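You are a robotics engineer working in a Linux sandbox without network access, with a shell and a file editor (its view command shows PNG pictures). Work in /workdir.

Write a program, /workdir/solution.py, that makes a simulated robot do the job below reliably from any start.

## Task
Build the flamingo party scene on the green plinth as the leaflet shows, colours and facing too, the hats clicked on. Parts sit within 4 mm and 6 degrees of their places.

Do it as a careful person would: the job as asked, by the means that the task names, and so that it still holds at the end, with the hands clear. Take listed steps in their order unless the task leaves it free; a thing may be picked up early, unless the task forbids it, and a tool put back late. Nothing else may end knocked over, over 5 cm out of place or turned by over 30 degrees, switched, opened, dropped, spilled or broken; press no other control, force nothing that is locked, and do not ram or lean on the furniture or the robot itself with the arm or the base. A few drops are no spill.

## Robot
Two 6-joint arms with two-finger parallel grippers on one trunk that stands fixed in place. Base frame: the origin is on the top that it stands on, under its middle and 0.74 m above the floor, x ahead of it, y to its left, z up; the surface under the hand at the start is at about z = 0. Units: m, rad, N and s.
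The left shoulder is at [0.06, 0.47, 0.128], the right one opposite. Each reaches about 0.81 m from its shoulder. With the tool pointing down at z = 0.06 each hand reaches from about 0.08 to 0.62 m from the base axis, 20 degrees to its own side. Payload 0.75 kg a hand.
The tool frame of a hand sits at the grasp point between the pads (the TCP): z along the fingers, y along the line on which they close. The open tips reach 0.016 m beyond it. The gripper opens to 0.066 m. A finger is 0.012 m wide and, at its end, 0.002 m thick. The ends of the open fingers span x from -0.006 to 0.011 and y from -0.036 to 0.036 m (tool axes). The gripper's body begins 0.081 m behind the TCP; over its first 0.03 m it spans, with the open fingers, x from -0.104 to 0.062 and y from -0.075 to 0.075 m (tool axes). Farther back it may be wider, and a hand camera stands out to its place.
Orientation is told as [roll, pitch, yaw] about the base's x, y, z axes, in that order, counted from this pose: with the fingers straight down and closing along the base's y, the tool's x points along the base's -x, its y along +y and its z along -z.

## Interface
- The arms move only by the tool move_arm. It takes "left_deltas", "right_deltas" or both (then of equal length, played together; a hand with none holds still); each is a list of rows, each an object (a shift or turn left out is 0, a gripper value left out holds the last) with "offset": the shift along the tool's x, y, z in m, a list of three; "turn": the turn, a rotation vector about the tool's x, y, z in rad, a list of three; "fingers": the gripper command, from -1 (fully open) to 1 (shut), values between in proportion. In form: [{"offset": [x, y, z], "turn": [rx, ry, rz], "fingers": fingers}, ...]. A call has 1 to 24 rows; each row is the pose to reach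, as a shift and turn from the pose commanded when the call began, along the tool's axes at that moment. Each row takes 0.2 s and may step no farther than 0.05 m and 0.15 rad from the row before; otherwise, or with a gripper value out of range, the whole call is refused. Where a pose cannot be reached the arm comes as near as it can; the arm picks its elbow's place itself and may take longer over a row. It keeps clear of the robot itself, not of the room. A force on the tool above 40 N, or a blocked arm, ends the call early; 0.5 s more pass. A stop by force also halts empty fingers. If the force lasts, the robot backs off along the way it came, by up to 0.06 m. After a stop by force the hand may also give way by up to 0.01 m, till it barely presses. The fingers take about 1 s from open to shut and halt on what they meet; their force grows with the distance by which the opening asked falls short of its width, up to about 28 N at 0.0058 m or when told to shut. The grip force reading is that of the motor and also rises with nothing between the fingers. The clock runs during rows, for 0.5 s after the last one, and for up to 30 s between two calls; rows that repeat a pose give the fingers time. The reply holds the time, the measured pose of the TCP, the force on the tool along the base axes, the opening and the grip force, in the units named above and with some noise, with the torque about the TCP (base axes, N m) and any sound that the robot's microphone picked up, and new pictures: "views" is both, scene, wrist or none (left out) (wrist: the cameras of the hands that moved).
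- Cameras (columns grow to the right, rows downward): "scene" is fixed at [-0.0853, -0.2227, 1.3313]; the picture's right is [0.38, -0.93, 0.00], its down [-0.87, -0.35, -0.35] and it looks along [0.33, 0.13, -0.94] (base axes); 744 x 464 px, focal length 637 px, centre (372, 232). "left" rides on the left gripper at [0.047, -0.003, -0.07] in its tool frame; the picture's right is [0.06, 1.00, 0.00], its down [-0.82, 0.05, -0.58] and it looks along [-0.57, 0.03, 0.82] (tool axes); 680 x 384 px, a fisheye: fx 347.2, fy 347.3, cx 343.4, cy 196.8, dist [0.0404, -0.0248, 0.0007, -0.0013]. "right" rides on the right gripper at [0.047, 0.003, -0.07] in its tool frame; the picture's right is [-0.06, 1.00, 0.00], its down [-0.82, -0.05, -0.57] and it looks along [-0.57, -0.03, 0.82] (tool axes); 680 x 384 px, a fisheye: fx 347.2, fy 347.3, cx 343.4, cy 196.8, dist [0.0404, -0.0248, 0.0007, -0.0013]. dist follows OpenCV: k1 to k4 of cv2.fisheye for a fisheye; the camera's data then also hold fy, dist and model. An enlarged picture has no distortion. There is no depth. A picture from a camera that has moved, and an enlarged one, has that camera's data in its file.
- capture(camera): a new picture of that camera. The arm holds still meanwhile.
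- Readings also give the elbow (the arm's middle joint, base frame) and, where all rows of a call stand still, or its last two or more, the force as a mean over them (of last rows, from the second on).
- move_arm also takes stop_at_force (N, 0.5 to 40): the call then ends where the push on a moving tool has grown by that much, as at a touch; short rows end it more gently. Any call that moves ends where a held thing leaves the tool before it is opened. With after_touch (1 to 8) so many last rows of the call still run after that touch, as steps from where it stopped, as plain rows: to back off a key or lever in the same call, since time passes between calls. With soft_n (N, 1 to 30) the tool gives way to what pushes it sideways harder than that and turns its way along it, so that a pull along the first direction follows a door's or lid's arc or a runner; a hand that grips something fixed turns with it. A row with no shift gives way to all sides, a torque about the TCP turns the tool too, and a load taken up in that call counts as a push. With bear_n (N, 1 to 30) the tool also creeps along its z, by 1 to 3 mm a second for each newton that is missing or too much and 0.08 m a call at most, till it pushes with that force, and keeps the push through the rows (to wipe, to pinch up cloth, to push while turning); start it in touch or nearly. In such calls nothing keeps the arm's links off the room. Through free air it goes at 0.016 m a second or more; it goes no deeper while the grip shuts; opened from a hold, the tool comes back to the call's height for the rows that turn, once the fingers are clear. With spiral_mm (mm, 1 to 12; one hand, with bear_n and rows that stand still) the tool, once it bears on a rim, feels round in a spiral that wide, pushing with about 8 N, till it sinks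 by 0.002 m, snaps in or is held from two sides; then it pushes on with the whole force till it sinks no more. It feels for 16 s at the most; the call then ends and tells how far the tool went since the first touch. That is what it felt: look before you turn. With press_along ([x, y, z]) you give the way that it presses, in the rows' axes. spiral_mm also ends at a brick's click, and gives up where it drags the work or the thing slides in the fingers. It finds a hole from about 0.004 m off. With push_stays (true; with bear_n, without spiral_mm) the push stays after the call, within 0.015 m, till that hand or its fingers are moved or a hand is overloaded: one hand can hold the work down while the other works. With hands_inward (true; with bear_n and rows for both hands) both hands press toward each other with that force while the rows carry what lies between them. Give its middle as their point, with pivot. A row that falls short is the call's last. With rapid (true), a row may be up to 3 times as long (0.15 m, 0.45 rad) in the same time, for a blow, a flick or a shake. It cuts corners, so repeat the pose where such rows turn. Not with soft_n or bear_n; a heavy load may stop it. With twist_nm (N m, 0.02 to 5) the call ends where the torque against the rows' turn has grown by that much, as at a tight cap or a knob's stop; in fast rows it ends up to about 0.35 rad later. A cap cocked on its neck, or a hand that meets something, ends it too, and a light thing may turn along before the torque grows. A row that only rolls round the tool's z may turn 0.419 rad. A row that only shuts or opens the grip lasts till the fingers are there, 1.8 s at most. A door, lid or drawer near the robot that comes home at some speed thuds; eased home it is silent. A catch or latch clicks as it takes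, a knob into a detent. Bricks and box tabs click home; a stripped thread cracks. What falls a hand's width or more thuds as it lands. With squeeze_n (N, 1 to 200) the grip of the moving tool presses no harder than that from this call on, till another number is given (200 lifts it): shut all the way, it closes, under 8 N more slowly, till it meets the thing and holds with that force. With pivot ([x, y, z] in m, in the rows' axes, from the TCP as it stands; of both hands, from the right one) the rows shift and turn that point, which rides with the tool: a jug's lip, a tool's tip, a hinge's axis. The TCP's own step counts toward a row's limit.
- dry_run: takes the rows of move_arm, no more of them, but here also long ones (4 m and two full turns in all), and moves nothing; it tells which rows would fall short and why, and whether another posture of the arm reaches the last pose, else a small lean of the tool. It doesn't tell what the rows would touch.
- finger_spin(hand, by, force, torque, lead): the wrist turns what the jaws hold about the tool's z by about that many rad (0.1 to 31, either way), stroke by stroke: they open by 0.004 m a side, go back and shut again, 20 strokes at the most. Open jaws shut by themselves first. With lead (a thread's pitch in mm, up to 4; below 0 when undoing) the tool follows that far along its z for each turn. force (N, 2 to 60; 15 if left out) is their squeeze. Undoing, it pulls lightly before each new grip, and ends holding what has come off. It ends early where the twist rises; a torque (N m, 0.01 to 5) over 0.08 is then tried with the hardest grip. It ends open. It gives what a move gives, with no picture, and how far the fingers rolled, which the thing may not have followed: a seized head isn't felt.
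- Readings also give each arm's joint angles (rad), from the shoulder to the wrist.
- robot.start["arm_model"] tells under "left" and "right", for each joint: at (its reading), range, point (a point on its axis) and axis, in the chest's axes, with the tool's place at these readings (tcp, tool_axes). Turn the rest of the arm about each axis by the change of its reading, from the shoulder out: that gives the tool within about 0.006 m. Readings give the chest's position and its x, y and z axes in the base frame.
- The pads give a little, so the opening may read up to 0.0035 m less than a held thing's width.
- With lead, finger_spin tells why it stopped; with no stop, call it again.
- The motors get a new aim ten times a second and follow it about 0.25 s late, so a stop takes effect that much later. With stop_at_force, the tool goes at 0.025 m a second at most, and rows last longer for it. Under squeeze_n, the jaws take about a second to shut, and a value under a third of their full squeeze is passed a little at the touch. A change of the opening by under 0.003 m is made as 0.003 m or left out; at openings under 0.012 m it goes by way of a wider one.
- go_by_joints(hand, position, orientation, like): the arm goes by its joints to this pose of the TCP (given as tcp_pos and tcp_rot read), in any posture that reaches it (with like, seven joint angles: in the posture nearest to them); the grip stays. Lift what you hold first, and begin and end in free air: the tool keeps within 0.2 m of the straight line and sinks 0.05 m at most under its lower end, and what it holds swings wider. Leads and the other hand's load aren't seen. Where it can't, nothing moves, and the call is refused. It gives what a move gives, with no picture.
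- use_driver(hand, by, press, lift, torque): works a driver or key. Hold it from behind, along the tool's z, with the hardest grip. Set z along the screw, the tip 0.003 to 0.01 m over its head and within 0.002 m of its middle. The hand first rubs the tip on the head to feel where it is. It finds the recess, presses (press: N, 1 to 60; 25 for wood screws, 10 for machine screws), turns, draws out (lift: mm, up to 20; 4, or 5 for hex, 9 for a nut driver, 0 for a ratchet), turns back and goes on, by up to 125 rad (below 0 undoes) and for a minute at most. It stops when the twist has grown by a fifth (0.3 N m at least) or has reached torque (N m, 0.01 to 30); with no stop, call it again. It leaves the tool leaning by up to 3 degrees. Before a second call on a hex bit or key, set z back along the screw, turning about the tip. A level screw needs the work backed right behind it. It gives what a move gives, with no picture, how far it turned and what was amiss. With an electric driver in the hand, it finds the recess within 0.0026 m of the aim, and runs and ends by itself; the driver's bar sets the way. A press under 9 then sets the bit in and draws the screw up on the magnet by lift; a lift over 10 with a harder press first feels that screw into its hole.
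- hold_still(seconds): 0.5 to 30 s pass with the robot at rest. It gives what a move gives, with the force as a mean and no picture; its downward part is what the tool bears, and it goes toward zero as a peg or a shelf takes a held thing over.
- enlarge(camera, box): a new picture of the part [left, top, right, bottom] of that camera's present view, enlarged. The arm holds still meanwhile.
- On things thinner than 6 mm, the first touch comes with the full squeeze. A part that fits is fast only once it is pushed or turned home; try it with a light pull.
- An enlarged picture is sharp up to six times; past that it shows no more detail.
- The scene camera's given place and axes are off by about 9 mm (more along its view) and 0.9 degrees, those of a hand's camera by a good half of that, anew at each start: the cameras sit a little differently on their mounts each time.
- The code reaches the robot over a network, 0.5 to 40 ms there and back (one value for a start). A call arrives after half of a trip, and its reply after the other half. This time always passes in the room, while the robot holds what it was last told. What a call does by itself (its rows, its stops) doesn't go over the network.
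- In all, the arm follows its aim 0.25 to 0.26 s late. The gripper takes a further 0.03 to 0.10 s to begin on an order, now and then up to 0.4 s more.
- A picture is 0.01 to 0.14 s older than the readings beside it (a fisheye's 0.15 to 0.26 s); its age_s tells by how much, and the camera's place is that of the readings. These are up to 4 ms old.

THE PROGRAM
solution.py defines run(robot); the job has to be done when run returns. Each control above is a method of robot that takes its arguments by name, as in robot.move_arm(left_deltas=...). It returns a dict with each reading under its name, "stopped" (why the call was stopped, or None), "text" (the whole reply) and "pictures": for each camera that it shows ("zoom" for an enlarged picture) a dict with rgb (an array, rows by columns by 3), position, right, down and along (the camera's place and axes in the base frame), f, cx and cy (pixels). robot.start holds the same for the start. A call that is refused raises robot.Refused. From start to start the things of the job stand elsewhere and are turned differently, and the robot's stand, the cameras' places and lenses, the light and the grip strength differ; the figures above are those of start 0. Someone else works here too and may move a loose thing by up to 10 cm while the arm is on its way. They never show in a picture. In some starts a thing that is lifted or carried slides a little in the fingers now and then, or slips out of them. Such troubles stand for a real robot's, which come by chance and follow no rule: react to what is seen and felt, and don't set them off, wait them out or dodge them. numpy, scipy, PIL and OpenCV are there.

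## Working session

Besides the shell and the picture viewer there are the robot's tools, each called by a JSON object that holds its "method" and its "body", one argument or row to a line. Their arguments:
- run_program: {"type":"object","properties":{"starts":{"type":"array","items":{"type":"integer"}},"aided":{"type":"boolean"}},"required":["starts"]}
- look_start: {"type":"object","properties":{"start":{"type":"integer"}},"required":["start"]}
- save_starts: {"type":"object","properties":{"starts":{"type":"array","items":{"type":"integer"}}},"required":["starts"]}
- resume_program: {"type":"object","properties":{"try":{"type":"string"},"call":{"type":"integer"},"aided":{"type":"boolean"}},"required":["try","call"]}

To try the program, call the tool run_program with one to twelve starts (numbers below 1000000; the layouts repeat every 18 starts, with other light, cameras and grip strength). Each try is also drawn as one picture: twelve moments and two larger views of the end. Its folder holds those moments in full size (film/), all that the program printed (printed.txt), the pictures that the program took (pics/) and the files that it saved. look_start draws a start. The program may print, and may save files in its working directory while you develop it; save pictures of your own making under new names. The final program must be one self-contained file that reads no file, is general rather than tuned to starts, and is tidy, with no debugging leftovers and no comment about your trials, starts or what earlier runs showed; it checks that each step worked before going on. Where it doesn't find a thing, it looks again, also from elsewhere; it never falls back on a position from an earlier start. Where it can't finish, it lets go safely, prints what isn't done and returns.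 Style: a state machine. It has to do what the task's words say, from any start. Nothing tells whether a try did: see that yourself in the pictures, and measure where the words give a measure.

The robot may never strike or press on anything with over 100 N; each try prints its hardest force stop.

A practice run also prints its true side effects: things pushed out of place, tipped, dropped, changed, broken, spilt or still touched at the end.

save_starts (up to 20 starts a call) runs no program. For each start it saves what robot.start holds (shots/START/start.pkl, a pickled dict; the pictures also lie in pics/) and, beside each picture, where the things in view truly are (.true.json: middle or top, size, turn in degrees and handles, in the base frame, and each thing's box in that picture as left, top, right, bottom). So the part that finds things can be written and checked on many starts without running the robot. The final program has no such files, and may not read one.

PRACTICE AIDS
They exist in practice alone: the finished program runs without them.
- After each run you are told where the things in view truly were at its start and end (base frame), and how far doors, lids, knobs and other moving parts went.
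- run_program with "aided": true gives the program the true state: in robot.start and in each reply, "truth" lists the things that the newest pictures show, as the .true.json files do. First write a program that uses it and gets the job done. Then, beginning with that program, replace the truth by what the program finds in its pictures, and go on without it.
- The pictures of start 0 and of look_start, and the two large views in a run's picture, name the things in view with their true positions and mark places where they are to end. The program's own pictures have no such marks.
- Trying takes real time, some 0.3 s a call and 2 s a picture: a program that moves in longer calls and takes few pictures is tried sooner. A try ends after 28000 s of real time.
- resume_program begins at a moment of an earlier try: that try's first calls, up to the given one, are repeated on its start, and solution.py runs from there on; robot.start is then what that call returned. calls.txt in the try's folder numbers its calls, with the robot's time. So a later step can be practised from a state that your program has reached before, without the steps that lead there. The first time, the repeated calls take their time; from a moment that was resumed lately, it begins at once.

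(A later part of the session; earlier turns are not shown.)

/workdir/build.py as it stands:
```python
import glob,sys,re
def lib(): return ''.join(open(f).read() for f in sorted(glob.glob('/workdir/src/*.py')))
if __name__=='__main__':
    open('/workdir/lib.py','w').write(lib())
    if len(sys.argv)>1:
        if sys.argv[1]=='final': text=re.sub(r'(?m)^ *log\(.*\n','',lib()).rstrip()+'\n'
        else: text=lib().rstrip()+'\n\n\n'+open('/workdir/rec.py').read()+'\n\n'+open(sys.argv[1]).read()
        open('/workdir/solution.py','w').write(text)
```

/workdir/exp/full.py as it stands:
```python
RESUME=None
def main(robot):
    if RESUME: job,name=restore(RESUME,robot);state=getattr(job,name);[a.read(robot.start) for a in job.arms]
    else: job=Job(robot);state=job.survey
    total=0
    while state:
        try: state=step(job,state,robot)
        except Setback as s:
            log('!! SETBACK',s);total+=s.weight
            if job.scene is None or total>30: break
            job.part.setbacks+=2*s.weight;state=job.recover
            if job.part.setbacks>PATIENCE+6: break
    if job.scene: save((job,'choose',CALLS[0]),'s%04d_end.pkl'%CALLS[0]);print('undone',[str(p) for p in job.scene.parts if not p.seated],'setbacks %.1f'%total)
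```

```bash
cd /workdir && wc -l src/*.py exp/full.py rec.py build.py
```

```text
   149 src/a_geometry.py
   108 src/b_kinematics.py
   140 src/c_camera.py
   133 src/d_arm.py
   217 src/e_plinth.py
   185 src/f_shapes.py
   174 src/g_seeing.py
   251 src/h_scene.py
   268 src/i_planning.py
    98 src/j_landing.py
   342 src/k_job.py
    13 exp/full.py
    47 rec.py
     8 build.py
  2133 total
```

```bash
cd /workdir && cat src/k_job.py
```

```text
# -------------------------------------------------------- the state machine

# The first look round, for the left hand (mirrored for the right): the point of the table looked at,
# azimuth and elevation of the line of sight, its length, and the camera's roll.
SURVEY = [(0.31, 0.0, -75, 50, 0.30, 0), (0.31, 0.0, -50, 70, 0.3, -70), (0.31, 0.0, -30, 65, 0.30, 0),
          (0.31, 0.0, -50, 70, 0.3, 60), (0.31, 0.0, -5, 55, 0.28, 0), (0.42, 0.1, -10, 70, 0.3, 0),
          (0.42, 0.2, 0, 50, 0.33, 0), (0.42, 0.33, 25, 60, 0.3, 0), (0.42, 0.36, -30, 75, 0.3, 0),
          (0.42, 0.2, -40, 70, 0.3, 0), (0.2, 0.12, -60, 75, 0.33, 0), (0.17, 0.1, -120, 65, 0.33, 0),
          (0.15, 0.22, -115, 75, 0.33, 0), (0.2, 0.33, -90, 70, 0.33, 0), (0.22, 0.4, -40, 85, 0.33, 0),
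          (0.26, 0.46, 15, 70, 0.33, 0)]


# Where a lost part is looked for.
SEARCH = np.c_[(*combinations((0.13, 0.29, 0.45), (-0.36, -0.18, 0, 0.18, 0.34)), np.full(15, 0.02))]
PATIENCE = 8    # setbacks with one part before it is left undone
HOVER = 12 * MM


def cube(middle, half):
    return middle + half * np.r_[np.eye(3), -np.eye(3)]


class Job:
    """Each state is a method that does its step, checks it, and returns the next state."""

    def __init__(self, robot):
        self.arms = [Arm(robot, side) for side in SHOULDERS]
        self.arms[0].other, self.arms[1].other = self.arms[::-1]
        self.scene = self.part = self.grip = self.landing = None
        self.place = None       # where the part is to be put down, if not in its seat
        self.way = None         # the joint angles on the last stretch to the part
        self.holding = False
        self.views = []
        self.setbacks = 0

    # ---- helpers

    def loaded_hand(self):
        return self.grip.hand(self.scene.obstacles(self.part), self.part.shape)

    def park(self, *arms):
        for arm in sorted(arms, key=lambda arm: -arm.tool[2, 3]):
            if np.abs(arm.q - rest_joints(arm)).max() > 0.1:
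                Hand(arm, self.scene.obstacles(), arm.opening).go(rest_joints(arm))
            if arm.opening < OPEN - 3 * MM:
                arm.grip(OPEN)

    def nearest_arm(self, point):
        return min(self.arms, key=lambda arm: norm(SHOULDERS[arm.side] - point))

    def look_at(self, arm, sights, elevations, distances, frame_points=None, unknown=np.zeros((0, 16))):
        """Views of the sights from two sides, enlarged to the frame's points if there are any."""
        hand, views = Hand(arm, np.r_[self.scene.obstacles(), unknown]), []
        whim = 0.3 * min(self.part.setbacks, 2) if self.part else 0
        for q in viewpoints(arm, hand.obstacles, sights, self.scene.obstacles(self.part), elevations, distances, whim):
            hand.go(q, hold=3)
            views.append(arm.look() if frame_points is None else arm.zoom(frame_points))
        return views

    def look_from_above(self, arm, target, clearance):
        """Views of a stretch of table, with the hand kept over whatever may stand there."""
        layer = box(pose(), (2, 2, clearance))
        return self.look_at(arm, cube(target * [1, 1, 0] + 0.04 * Z, 0.02), (65, 50, 80),
                            max(0.22, clearance + 0.1) + np.array([0, 0.06, 0.12]),
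                            unknown=moved(pose(2.2 * X), layer))

    def check_hold(self):
        """Follows the held part with the hand, and makes sure that it is still there."""
        self.part.T = self.grip.arm.tool @ inv(self.grip.G)
        if not 0.3 * self.grip.width < self.grip.arm.opening < self.grip.opening - 2 * MM:
            self.holding = False
            raise Setback(f"the {self.part} is not in the hand")

    def withdraw(self, hand, rise=0.0):
        arm = hand.arm
        way = hand.way_out(arm.tool, rise)
        if way is None:
            way = arm.joints_for(shifted(arm.tool, np.outer(np.arange(0, 0.041, 0.008), Z)))
            way = way[joint_room(way - arm.offsets) > -0.05]
        if len(way):
            arm.follow(way, pace=0.5)

    def let_go(self):
        arm = self.grip.arm
        arm.follow(arm.q)
        arm.grip(self.grip.opening)
        self.holding = False
        self.withdraw(self.grip.hand(self.scene.obstacles()))

    def hover_over(self, poses, height):
        """Carries the part to that height over the first of the poses that there is room for."""
        hand, arm = self.loaded_hand(), self.grip.arm
        targets = shifted(poses @ self.grip.G, height * Z)
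        close = norm(to_twist(inv(targets) @ arm.tool) / np.repeat([0.025, 0.3], 3), axis=1) if len(poses) else [1]
        if min(close) < 1:
            arm.follow(*arm.joints_for(shifted(targets[np.argmin(close)], [8 * MM * Z, 0 * Z])), hold=2)
            return True
        self.park(arm.other)
        for way in (hand.way_out(target, LIFT - HOVER) for target in targets[:5]):
            route = way is not None and hand.route(arm.q, way[-1])
            if route:
                arm.follow(*route, way[::-1], hold=2)
                return True
        return False

    def seat_points(self):
        """Points round the part and its seat, for a picture of both."""
        return np.r_[apply(self.part.T, self.part.shape.corners), cube(self.scene.mouth(self.part)[:3, 3], 0.03)]

    def seen_in_seat(self):
        """Whether the other hand's camera shows the part in its seat."""
        part, scene = self.part, self.scene
        self.views = [self.grip.arm.other.zoom(self.seat_points())]
        scene.register(self.views)
        seats = seated_poses(scene.goal(part), part.shape)
        seat = seats[(seats[:, :3, 0] @ part.T[:3, 0]).argmax()]
        fit = fit_outline(part, seat, self.views, scene.obstacles(part), (5, 3, 1.5, 1), (2 * MM, 0.04))
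        log("sits", str(part), float(fit.support), 1000 * to_twist(inv(seat) @ fit.T))
        if fit.support > 0.35 and scene.in_seat(part, fit.T):
            part.T = fit.T
            return True
        return False

    # ---- states

    def survey(self):
        """Looks round with both hands, calibrates them on the plinth and finds the things."""
        views = []
        for arm in self.arms:
            arm.follow(rest_joints(arm))
        for arm in self.arms[::-1]:
            mirror = np.sign(SHOULDERS[arm.side][1])
            for x, y, azimuth, elevation, distance, roll in SURVEY:
                target = np.array([x, y * mirror if y else -0.04, 0.02])
                arm.follow(arm.sighting(target, mirror * azimuth * DEG, elevation * DEG, distance, mirror * roll * DEG),
                           hold=2)
                views.append(arm.look())
            arm.follow(rest_joints(arm))
        self.scene = Scene(calibrate(self.arms, views), views)
        self.scene.find(self.scene.parts, views)
        self.scene.find_studs(views)
        return self.choose

    def choose(self):
        """Takes up the next part in the leaflet's order; parts with no known place are looked for first."""
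        waiting = [part for part in self.scene.parts if not part.seated and part.setbacks < PATIENCE
                   and (part.bearer is None or part.bearer.setbacks < PATIENCE)]
        missing = [part for part in waiting if part.T is None]
        self.part, self.grip, self.place = (missing + waiting + [None])[0], None, None
        return self.search if missing else self.locate if waiting else self.inspect

    def search(self):
        """Looks for a lost part, first where it was last seen, then farther and farther from there."""
        part, scene = self.part, self.scene
        missing = [other for other in scene.parts if other.T is None]
        clearance = RACK_TOP + max(other.shape.height for other in missing)
        first = scene.plinth[:3, 3] if part.lost_at is None else part.lost_at
        views = []
        for target in [first, *sorted(SEARCH, key=lambda target: norm(target - first))]:
            arm = self.nearest_arm(target)
            self.park(*self.arms if not views else [arm.other])
            try:
                views += self.look_from_above(arm, target, clearance)
            except Setback:
                continue
            scene.find([other for other in missing if other.T is None], views[-6:])
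            if part.T is not None:
                return self.choose
        raise Setback(f"the {part} was not found", PATIENCE / 3)

    def locate(self):
        """Takes a close look at the part."""
        part, scene = self.part, self.scene
        self.park(*self.arms)
        grip, known = direct_grip(scene, part, self.arms, scene.obstacles(part)), part.T
        extent = norm(part.shape.corners - part.shape.heart, axis=1).max() + 0.012
        self.views = self.look_at(grip.arm if grip else self.nearest_arm(part.heart),
                                  apply(part.T, part.shape.mark_points * [0, 1, 1]), (50, 35, 65, 80),
                                  max(0.17, 2.3 * extent) + np.array([0, 0.05, 0.11]), cube(part.heart, extent))
        scene.find([part], self.views)
        if part.T is None:
            part.T = known
            self.park(*self.arms)
            part.lose()
            raise Setback(f"the {part} is not where it was")
        part.seated = scene.in_seat(part, part.T)
        return self.choose if part.seated else self.plan

    def plan(self):
        """Picks a grip; where none leads to the seat, one to put the part down better."""
        part, scene = self.part, self.scene
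        obstacles = scene.obstacles(part)
        self.grip = direct_grip(scene, part, self.arms, obstacles)
        for grip in () if self.grip else any_grips(scene, part, self.arms, obstacles):
            self.place = better_place(scene, part, grip, self.arms)
            if self.place is not None:
                self.grip = grip
                break
        if self.grip is None:
            raise Setback(f"there is no way to take hold of the {part}")
        log("grip", self.grip.arm.side, 1000 * apply(self.grip.G, [0.0025, 0, 0.016])[0], self.grip.G[:3, 2], 1000 * self.grip.opening, float(self.grip.cost), self.place is not None)
        return self.approach

    def approach(self):
        """Brings the hand before the part and lets its own camera see that the part is still there."""
        part, scene, grip = self.part, self.scene, self.grip
        self.park(grip.arm.other)
        hand, planned = grip.hand(scene.obstacles()), part.heart
        way = hand.way_out(scene.grounded(part) @ grip.G)
        if way is None:
            raise Setback(f"there is no room to reach the {part}")
        grip.arm.grip(grip.opening)
        hand.go(way[-1], hold=3)
        view = grip.arm.zoom(np.r_[apply(part.T, part.shape.corners), cube(part.heart, 0.02)])
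        view.play = 0.3 * MM
        self.views.append(view)
        alone = fit_outline(part, part.T, [view], scene.obstacles(part), (4, 2.5, 1.5), (2 * MM, 0.02))
        fit = fit_outline(part, alone.T, self.views, scene.obstacles(part), (3, 2, 1))
        log("approach", float(alone.support), float(fit.support), 1000 * (apply(fit.T, part.shape.heart)[0] - part.heart))
        if alone.support < 0.15:
            raise Setback(f"the {part} is no longer where it was")
        part.T = fit.T if part.shape.turns else shifted(part.T, apply(fit.T, part.shape.heart)[0] - planned)
        tools = grip.arm.tool_at(way[::-1])
        self.way = grip.arm.joints_for(shifted(tools, (scene.grounded(part) @ grip.G - tools[-1])[:3, 3]))
        return self.grasp

    def grasp(self):
        part, grip, arm = self.part, self.grip, self.grip.arm
        arm.follow(self.way, pace=0.4, hold=2)
        log("grasp error", 1000 * to_twist(inv(part.T @ grip.G) @ arm.tool))
        arm.grip(0)
        log("width", arm.opening, arm.reply[arm.side + "_grasp_force"])
        grip.G = inv(part.T) @ arm.tool
        self.holding, self.landing = True, Landing(grip, part.shape)
        self.check_hold()
        self.withdraw(self.loaded_hand(), LIFT)
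        self.check_hold()
        return self.carry if self.place is None else self.put_down

    def put_down(self):
        arm = self.grip.arm
        if not self.hover_over(self.place[None], HOVER):
            self.place = better_place(self.scene, self.part, self.grip, self.arms)
            raise Setback(f"there is no room to put the {self.part} down")
        self.check_hold()
        arm.follow(arm.joints_for(shifted(self.place @ self.grip.G, 1 * MM * Z)), pace=0.1, hold=2)
        self.check_hold()
        self.let_go()
        return self.choose

    def carry(self):
        part, scene = self.part, self.scene
        seats = self.grip.easiest(seated_poses(scene.goal(part), part.shape), scene.obstacles(part))
        if not self.hover_over(seats, part.shape.depth + HOVER):
            if part.shape.turns != 1:
                self.place = better_place(scene, part, self.grip, self.arms)
            raise Setback(f"there is no room to bring the {part} to its seat")
        self.check_hold()
        return self.measure

    def measure(self):
        """The other hand looks where the seat is, and how the part lies in the fingers."""
        part, scene, grip = self.part, self.scene, self.grip
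        sights = np.r_[apply(scene.mouth(part), 1 * MM * Z), apply(part.T, np.outer((0, 0.15, 0.3), part.shape.height * Z))]
        self.views = self.look_at(grip.arm.other, sights, (30, 20, 40, 52), (0.16, 0.2, 0.26, 0.33), self.seat_points())
        self.check_hold()
        if not (scene.register_on(part.bearer, self.views) if part.bearer else scene.register(self.views) == 2):
            if part.setbacks > 0.5:
                return self.find_plinth
            raise Setback(f"the seat of the {part} is not where it was")
        views = [view.carried(grip.arm.tool) for view in self.views]
        fit = fit_in_hand(part, grip.arm.tool, views, scene.obstacles(part))
        change = to_twist(inv(part.T) @ fit.T)
        log("in hand", 1000 * change, float(fit.support), 1000 * np.sqrt(np.diag(fit.doubt)), "plinth", 1000 * scene.plinth[:2, 3], 1000 * scene.plinth[1, 0])
        if fit.support < 0.35:
            raise Setback(f"the {part} could not be made out in the hand")
        part.T, grip.G = fit.T, inv(fit.T) @ grip.arm.tool
        if norm(change[3:5]) > 0.07 or norm(change[:3]) > 7 * MM:
            raise Setback(f"the {part} has moved in the fingers", 0.25)
        return self.insert

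    def find_plinth(self):
        """The hand with the part makes way, and the other one looks where the plinth has got to."""
        arm = self.grip.arm
        self.withdraw(self.loaded_hand(), LIFT)
        self.park(arm.other)
        self.loaded_hand().go(rest_joints(arm))
        self.check_hold()
        found = self.scene.find_plinth(self.look_from_above(arm.other, self.scene.plinth[:3, 3], 0.15))
        raise Setback("the plinth has moved" if found else "the plinth was not found")

    def insert(self):
        part, landing = self.part, self.landing
        mouths = seated_poses(self.scene.mouth(part), part.shape)
        landing.mouth = mouths[(mouths[:, :3, 0] @ part.T[:3, 0]).argmax()]
        if part.shape.turns == 0:
            landing.mouth = pose(mouths[0, :3, 3], frame(mouths[0, :3, 2], part.T[:3, 0]))
        self.grip.arm.heard_snap = False
        if not landing.touch_down():
            raise Setback(f"the {part} did not find its way in", 0.4)
        home = landing.click_home() if part.bearer else landing.slide_home()
        self.check_hold()
        if not home and not self.seen_in_seat():
            self.withdraw(self.loaded_hand(), LIFT)
            raise Setback(f"the {part} stuck on its way in")
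        return self.release

    def release(self):
        self.let_go()
        self.part.seated = self.seen_in_seat()
        if not self.part.seated:
            raise Setback(f"the {self.part} was not seen in its seat")
        return self.choose

    def recover(self):
        """After a setback: goes on with a part that is still held, else lets go and starts afresh."""
        part = self.part
        if self.holding:
            self.check_hold()
            if gaps(self.scene.floors, apply(part.T, part.shape.corners)).min() < 3 * MM:
                self.withdraw(self.loaded_hand(), LIFT)
            if part.setbacks >= PATIENCE and self.place is None:
                self.place = better_place(self.scene, part, self.grip, self.arms)
            if part.setbacks < PATIENCE + 2:
                return self.carry if self.place is None else self.put_down
        if self.grip:
            self.let_go()
        return self.choose

    def inspect(self):
        self.park(*self.arms)
        return None

    def after(self, setback):
        """Counts the setback and gives the state to go on with."""
        self.setbacks += setback.weight
        if self.part:
            self.part.setbacks += setback.weight
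            self.part.trouble = str(setback)
        if self.scene is None:
            return self.survey if self.setbacks < 3 else None
        return self.recover if self.setbacks < 6 * PATIENCE else None
```

```bash
cd /workdir && cat src/h_scene.py src/j_landing.py
```

```text
# ---------------------------------------------------------------- the scene

MAT_TOP, RACK_TOP, CLUTTER_TOP = 6 * MM, 22 * MM, 75 * MM


def votes(views, points, *paints):
    """How many views cover each point, and how many of them show each of the paints there."""
    counts = np.zeros((1 + len(paints),) + points.shape[:-1], "u1")
    for view in views:
        shown = view.covers(points) & (norm(points - view.eye, axis=-1) < 0.5)
        bits = view.lookup(points, view.paints)
        counts += np.array([shown] + [shown & (bits & paint > 0) for paint in paints])
    return counts


def blocks(mask, cell, corner, top, least_area, trim=1):
    """Boxes that stand on the table under the mask's large patches."""
    mask = cv2.morphologyEx(mask.astype("u1"), cv2.MORPH_CLOSE, np.ones((3, 3)))
    mask = cv2.morphologyEx(mask, cv2.MORPH_OPEN, np.ones((11, 11)))
    found = [np.zeros((0, 16))]
    for contour in cv2.findContours(mask, cv2.RETR_EXTERNAL, cv2.CHAIN_APPROX_NONE)[0]:
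        if cv2.contourArea(contour) * cell ** 2 > least_area:
            points = contour[:, 0, ::-1] * cell + corner
            angle = cv2.minAreaRect(points.astype("f4"))[2] * DEG
            low, high = np.percentile(points @ turn(2, angle)[:2, :2], (trim, 100 - trim), axis=0)
            T = turn(2, angle) @ pose(np.r_[(low + high) / 2, top / 2])
            found.append(box(T, np.r_[high - low + cell, top] / 2))
    return np.vstack(found)


def find_leaflet(views, plinth):
    """The leaning plane behind the plinth in which the views agree on the leaflet's green drawings."""
    across, up = combinations(np.arange(-0.3, 0.3, 0.008), np.arange(0.03, 0.36, 0.008))
    sheet = np.c_[0 * up, across, up]
    views = [view for view in views if view.T[:3, 2] @ plinth[:3, 0] > 0.1]

    def plane(foot, lean):
        return plinth @ pose((foot, 0, -PLINTH_TOP)) @ turn(1, lean)

    def agreement(place):
        seen, green = votes(views, apply(plane(*place), sheet), bit("green")).astype(float)
        return np.sum(green * (green - 1)) / (np.sum(green * (seen - 1)) + 100)

    best = max(itertools.product(np.arange(0.14, 0.32, 0.02), np.arange(0.1, 0.6, 0.15)), key=agreement)
    for step in (0.01, 0.005):
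        best = max((np.add(best, (i * step, j * step * 8)) for i in (-1, 0, 1) for j in (-1, 0, 1)), key=agreement)
    seen, green = votes(views, apply(plane(*best), sheet), bit("green"))
    drawn = across[(green > 1) & (green > 0.5 * seen)]
    left, right = (drawn.max() + 0.05, drawn.min() - 0.05) if len(drawn) > 50 else (0.3, -0.3)
    return box(plane(*best) @ pose((0.05, (left + right) / 2, 0.2)), (0.052, (left - right) / 2, 0.22))


class Scene:
    """What is known about the table: the plinth, the furniture and the parts."""

    def __init__(self, plinth, views):
        self.plinth, self.parts = plinth, kit()
        cell, corner = 2.5 * MM, np.array([0.08, -0.5])
        x, y = np.meshgrid(np.arange(0.08, 0.6, cell), np.arange(-0.5, 0.5, cell), indexing="ij")
        self.leaflet = find_leaflet(views, plinth)
        table = np.dstack([x, y, 0 * x])
        in_front = (table - self.leaflet[0, :3]) @ self.leaflet[0, 3:12:3] < -0.055
        seen, dark, white = votes(views, table + MAT_TOP * Z, bit("dark"), bit("white"))
        self.mat = blocks((seen > 0) & (white < 0.5 * seen) & (dark > white) & in_front, cell, corner, MAT_TOP, 0.04)
        seen, wood, ground = votes(views, table + RACK_TOP * Z, bit("wood"), bit("dark") | bit("green"))
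        self.racks = blocks((wood > 0.3 * seen) & (ground < 0.15 * seen) & (wood > 1), cell, corner, RACK_TOP, 0.008, 9)
        seen, cloth = votes(views, table + 0.04 * Z, bit("yellow") | bit("blue") | bit("teal"))
        clutter = blocks(cloth > 0.4 * seen, cell, corner, CLUTTER_TOP, 0.004)
        clutter[:, 12:14] += 0.006
        room = [box(pose((1.72, 0, 0)), (1, 2, 2)), capsule(0 * Z, 1.3 * Z, 0.055)]
        room += [box(pose((0, y, 0)), (2, 1, 2)) for y in (-1.63, 1.63)]
        room += [box(pose(foot * [1, 1, 0]), (0.1, 0.1, 0.03)) for foot in SHOULDERS.values()]
        self.surroundings = np.vstack([self.leaflet, clutter, *room])

    @property
    def floors(self):
        slab = box(self.plinth @ pose(-PLINTH_TOP / 2 * Z), (*PLINTH_HALF, PLINTH_TOP / 2))
        return np.vstack([box(pose(-0.1 * Z), (2, 2, 0.1)), self.mat, self.racks, slab])

    @property
    def furniture(self):
        return np.r_[self.floors, self.surroundings]

    def find_studs(self, views):
        """The small wooden studs that stand on the mat."""
        for mat in self.mat:
            x, y = np.meshgrid(*(np.arange(0.02 - half, half - 0.02, 1.5 * MM) for half in mat[12:14]), indexing="ij")
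            points = apply(pose(mat[:3], mat[3:12].reshape(3, 3)), np.dstack([x, y, 0 * x + 7 * MM]))
            seen, wood = votes(views, points, bit("wood"))
            clear = gaps(np.r_[self.floors[2:], self.things()], points) > 8 * MM
            labels, count = ndimage.label((wood > 0.4 * seen) & (wood > 1) & clear)
            for stud in (points[labels == k + 1] for k in range(count)):
                if 6 < len(stud) < 30 and np.ptp(stud, axis=0).max() < 9 * MM:
                    middle = stud.mean(0)
                    self.surroundings = np.r_[self.surroundings, capsule(middle - 4 * MM * Z, middle + 3 * MM * Z, 2 * MM)]

    def things(self, *without):
        """The parts that are known to be somewhere, as obstacles."""
        return np.vstack([np.zeros((0, 16))] + [moved(part.T, part.shape.boxes) for part in self.parts
                                                if part.T is not None and part not in without])

    def obstacles(self, *without):
        return np.r_[self.furniture, self.things(*without)]

    def mouth(self, part):
        return (part.bearer.T if part.bearer else self.plinth) @ part.seat

    def goal(self, part):
        return self.mouth(part) @ pose(-part.shape.depth * Z)

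    def in_seat(self, part, T):
        """Whether a part at the pose T sits in its seat, the right way round."""
        off = inv(self.goal(part)) @ T
        return bool(norm(off[:2, 3]) < 4 * MM and abs(off[2, 3]) < 3 * MM and off[2, 2] > np.cos(9 * DEG)
                    and (part.shape.turns != 1 or off[0, 0] > 0.9))

    def grounded(self, part):
        """The part's pose, lifted out of the floor where it was seen a little too low."""
        sunk = -gaps(self.floors, apply(part.T, part.shape.corners)).min()
        return shifted(part.T, sunk * Z) if 0 < sunk < 4 * MM else part.T

    def could_rest(self, shape, poses, leeway):
        """Whether a part at each pose would touch something below without lying in it."""
        balls = apply(poses, shape.balls[:, :3])
        clear = gaps(self.floors, balls, shape.balls[:, 3], 0.05)
        plugged = (poses[..., 2, 2] > 0.97) & (np.abs(poses[..., 2, 3] - 14 * MM) < 8 * MM + leeway)
        return plugged | ((clear.min(-1) > -leeway) & (clear.min(-1) < leeway + 0.012))

    def try_pose(self, part, T, views):
        """The pose near T in which the part looks most like the views, and how much it does."""
        heart = apply(T, part.shape.heart)[0]
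        others = self.obstacles(part, *(p for p in self.parts if p.T is not None and norm(p.heart - heart) < 0.012))
        views = [view for view in views if view.sees(heart + 0.008 * unit(view.eye - heart), others)]
        views = sorted(views, key=lambda view: view.pixel_size(heart))[:7]
        if len(views) < 2:
            return 0.0, T
        T = fit_outline(part, T, views, others, (7, 4, 3), (5 * MM, 0.07)).T
        fit = fit_outline(part, T, views, others, (2.5, 1.5))
        return likeness(part, fit.T, views, others) * fit.support, fit.T

    def try_poses(self, part, poses, views):
        """The best that comes of the likeliest few of the poses."""
        best = (0.0, None)
        scores = likeness(part, poses, views, self.floors) + 0.3 * (poses[:, 2, 2] > 0.99)
        for _ in range(4):
            if scores.max(initial=0) < max(0.55, best[0]):
                break
            first = poses[scores.argmax()]
            score, T = self.try_pose(part, first, views)
            if score > best[0] and self.could_rest(part.shape, T, 4 * MM):
                best = score, T
            alike = [0, 2] if part.shape.turns == 1 else [2]
            scores[(np.sum(poses[:, :3, alike] * first[:3, alike], 1) > np.cos(20 * DEG)).all(1)
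                   & (norm(poses[:, :3, 3] - first[:3, 3], axis=1) < 0.012 + part.shape.height * (len(alike) == 1))] = 0
        return best

    def try_at(self, part, spot, views):
        poses = resting_poses(part.shape, spot)
        views = sorted((view for view in views if view.covers(spot)), key=lambda view: view.pixel_size(spot))[:9]
        return self.try_poses(part, poses[self.could_rest(part.shape, poses, 7 * MM)], views)

    def try_in_racks(self, part, views):
        """The backdrop has no telling colour: it is looked for standing anywhere in a rack."""
        poses = [np.zeros((0, 4, 4))]
        for rack, k in itertools.product(self.racks, (0, 1)):
            x, y = combinations(np.arange(-rack[12 + k], rack[12 + k], 0.005), np.arange(-0.02, 0.021, 0.005))
            foot = pose((*rack[:2], RACK_TOP - part.shape.depth), rack[3:12].reshape(3, 3))
            poses.append(foot @ turn(2, k * np.pi / 2) @ pose(np.c_[x, y, 0 * x]))
        return self.try_poses(part, np.concatenate(poses), views)

    def find(self, parts, views):
        """Looks for the parts in the views. Those that aren't found are left without a pose."""
        before = {part: part.T for part in parts if part.T is not None}
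        for part in parts:
            part.lose()
        for colour in sorted({part.colour for part in parts}, key=list(PAINTS).index):
            wanted = [part for part in parts if part.colour == colour]
            unlike = [part for part in self.parts if part.colour != colour]
            trials = [(*self.try_pose(part, before[part], views), part) for part in wanted if part in before]
            if colour == "pale":
                trials += [(*self.try_in_racks(part, views), part) for part in wanted]
            else:
                spots = [spot for spot in find_spots(colour, views, self.furniture)
                         if gaps(self.things(*unlike), spot) > 3 * MM]
                trials += [(*self.try_at(part, spot, views), part) for part in wanted for spot in spots]
            for score, T, part in sorted(trials, key=lambda trial: -trial[0]):
                if score > 0 and part.T is None and gaps(self.things(*unlike), apply(T, part.shape.heart)) > 2 * MM:
                    if score > 0.35:
                        part.T = self.tidied(part.shape, T, views)
                        log("found", str(part), float(score), 1000 * part.heart, part.T[:3, 2])
                    elif part.lost_at is None:
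                        part.lost_at = apply(T, part.shape.heart)[0]

    def tidied(self, shape, T, views):
        """Of the poses with the same outline: a lying round part's level one, or the one that faces right."""
        if shape.turns == 0:
            return pose(T[:3, 3], frame(T[:3, 2], -Z if T[2, 2] < 0.95 else X))
        backwards = (shape.kind == "bunch" and T[:3, 0] @ self.plinth[:3, 0] < 0
                     or shape.kind == "backdrop" and not shows_text(T, views))
        return T @ turn(2, np.pi * backwards)

    def move_plinth(self, plinth):
        for part in self.parts:
            if part.seated:
                part.T = plinth @ inv(self.plinth) @ part.T
        self.plinth = plinth

    def find_plinth(self, views):
        """After a long push: puts the plinth where it takes in most of the green that the views agree on."""
        cell, best = 2 * MM, (0, self.plinth)
        x, y = np.meshgrid(np.arange(-0.18, 0.18, cell), np.arange(-0.25, 0.25, cell), indexing="ij")
        for T in self.plinth @ turn(2, np.arange(-30, 31, 2) * DEG):
            seen, green = votes(views, apply(T, np.dstack([x, y, 0 * x])), bit("green"))
            filled = ndimage.uniform_filter((green > 1) * (green / np.maximum(seen, 1)), np.round(2 * PLINTH_HALF / cell))
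            i = filled.argmax()
            best = max(best, (filled.max(), T @ pose((x.flat[i], y.flat[i], 0))), key=lambda b: b[0])
        if best[0] > 0.3:
            self.move_plinth(best[1])
        return best[0] > 0.3 and self.register(views) > 0

    def register(self, views):
        """Follows the plinth's small shifts by its rims in close views, and sets the views' poses by them."""
        things, cameras = self.things() + 1.5 * MM * np.eye(16)[15], {}
        for view in views:
            rims = apply(self.plinth, RIMS)
            usable = view.sees(rims + 0.5 * MM * Z, things)
            if usable.sum() > 20:
                size = view.pixel_size(rims[usable]).mean()
                reaches = [int(np.clip(reach * MM / size, 2, 50)) for reach in (7, 3.5, 2, 1, 0.5)]
                T, _, count = fit_camera(view, inv(self.plinth) @ view.T, reaches, usable,
                                         np.repeat([3 * MM, 0.006], 3))
                if count > max(16, 0.3 * usable.sum()):
                    cameras[view] = T
        if cameras:
            drift = np.mean([to_twist(inv(self.plinth) @ view.T @ inv(T)) for view, T in cameras.items()], 0)
            self.move_plinth(self.plinth @ from_twist(drift * [1, 1, 0, 0, 0, 1]))
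        for view, T in cameras.items():
            view.T, view.play = self.plinth @ T, 0.15 * MM
        return len(cameras)

    def register_on(self, bearer, views):
        """Finds just how a seated part stands in close views, and sets the views' poses by it."""
        fit = fit_outline(bearer, bearer.T, views, self.obstacles(bearer), (6, 4, 3, 1.5, 0.7))
        log("bearer", float(fit.support), 1000 * to_twist(inv(bearer.T) @ fit.T), 1000 * fit.shifts.ravel())
        if fit.support > 0.4:
            bearer.T = fit.T
            for view, shift in zip(views, fit.shifts):
                view.T, view.play = shifted(view.T, -shift), 0.15 * MM
        return fit.support > 0.4


# ------------------------------------------------------------------ seating

NEARBY = np.dstack(np.meshgrid(*[np.arange(-35, 36) * 0.1 * MM] * 2, indexing="ij"))


class Landing:
    """Brings a held part's foot into its seat. The joints stick and slip, so the part is made to hover
    again and again till it hangs right. Then the shoulder alone lowers it, on an arc that is known."""

    def __init__(self, grip, shape):
        self.grip, self.arm, self.shape, self.mouth = grip, grip.arm, shape, None
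        self.belief = (1 + np.sum(NEARBY ** 2, -1) / (0.7 * MM) ** 2) ** -3     # where the seat truly is
        self.lag = np.zeros(6)

    def joints(self, twist):
        return self.arm.joints_for(self.mouth @ from_twist(twist) @ self.grip.G)

    def foot(self, q=None):
        """The foot's shift and turn from the mouth."""
        return to_twist(inv(self.mouth) @ self.arm.tool_at(self.arm.q if q is None else q) @ inv(self.grip.G))

    @property
    def depth(self):
        return -self.foot()[2]

    def swung(self, q, height):
        """The joint angles with the shoulder turned till the foot is at the height."""
        for _ in range(2):
            now, then = self.foot(q + np.outer((0, 1e-3), SHOULDER))[:, 2]
            q = q + SHOULDER * 1e-3 * (height - now) / (then - now)
        return q

    def enters(self, foot):
        """For each place where the seat may be, the chance that the foot enters it."""
        play = np.maximum(self.shape.play - [abs(foot[5]) * self.shape.span, 0], 0.02 * MM)
        edges = np.tanh((NEARBY - foot[:2] + [[[play]], [[-play]]]) / (0.4 * MM))
        return np.prod(edges[0] - edges[1], -1) / 4

    def hover(self):
        """Hovers till the foot hangs over the likeliest place."""
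        chances = cv2.filter2D(self.belief, -1, self.enters(np.zeros(6)), borderType=cv2.BORDER_CONSTANT)
        wanted = np.r_[NEARBY.reshape(-1, 2)[chances.argmax()], 0, 0, 0, 0]
        for fussiness in np.linspace(0.88, 0.1, 30):
            q = self.joints(wanted - self.lag * [1, 1, 0, 0, 0, 1])
            self.arm.follow([self.swung(q, 15 * MM)] * 2, self.swung(q, 6 * MM - self.lag[2]), hold=2)
            foot = self.foot(self.swung(self.arm.q, 0))
            self.lag += 0.4 * (foot - wanted - (self.depth + 6 * MM) * np.eye(6)[2])
            log("   hover", 1000 * foot, -1000 * self.depth, float(np.sum(self.belief * self.enters(foot)) / chances.max()))
            if np.sum(self.belief * self.enters(foot)) > fussiness * chances.max():
                break
        return foot

    def touch_down(self):
        """One try; tells whether the foot went in. If not, the foot is lifted again."""
        foot, q = self.hover(), self.arm.q
        for aim, least, enough in np.array([(3.5, 1, 2.6), (7, 3.5, 3.5)]) * MM:
            self.arm.send(np.array([self.arm.aim_for(self.swung(q, -aim), SHOULDER)] * 2))
            log("  touch", 1000 * foot[[0, 1, 5]], 1000 * self.foot()[:3], self.arm.reply[self.arm.side + "_ft_force"])
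            if self.depth > enough:
                return True
            if self.depth < least:
                break
        if self.depth > -1.5 * MM:
            self.belief *= 1 - self.enters(foot)
        self.arm.send(np.array([self.arm.aim_for(self.swung(q, 10 * MM), -SHOULDER)] * 2))
        return False

    def push(self, depth, force=0.0):
        """Moves the foot straight down to the depth and presses there; tells whether it gets that deep."""
        q = self.joints(np.r_[self.foot()[:2], -depth, 0, 0, 0])
        torque = -force * rates(self.foot, q)[2]
        aim = self.arm.aim_for(q, np.clip((q - self.arm.q) / 0.005 + torque / 0.5, -1, 1)) + torque / STIFFNESS
        self.arm.send(np.linspace(self.arm.aim, aim, 3)[[1, 2, 2]])
        log("  push", 1000 * depth, force, 1000 * self.foot(), self.arm.reply[self.arm.side + "_ft_force"], [l for l in self.arm.reply["text"].split("\n") if not l.startswith(("left", "right", "chest", "t:"))])
        return self.depth > depth - 1.5 * MM

    def slide_home(self):
        """Lets a loose fit down to the bottom of its seat."""
        self.push(0.65 * self.shape.depth)
        return any(self.push(self.shape.depth, force) for force in (1, 4, 7)) or self.depth > self.shape.depth - 3 * MM

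    def click_home(self):
        """Presses a push fit harder and harder till it snaps. Where the fingers slide, they take it anew."""
        for _ in range(3):
            start = self.arm.q
            for force in range(3, 25, 3):
                if self.arm.heard_snap or self.depth > self.shape.depth + 2.5 * MM:
                    break
                self.push(self.depth, force)
            if self.arm.heard_snap:
                return True
            self.arm.follow(self.arm.q)
            self.arm.grip(self.grip.opening)
            self.arm.follow(start, hold=2)
            self.arm.grip(0)
        return False
```

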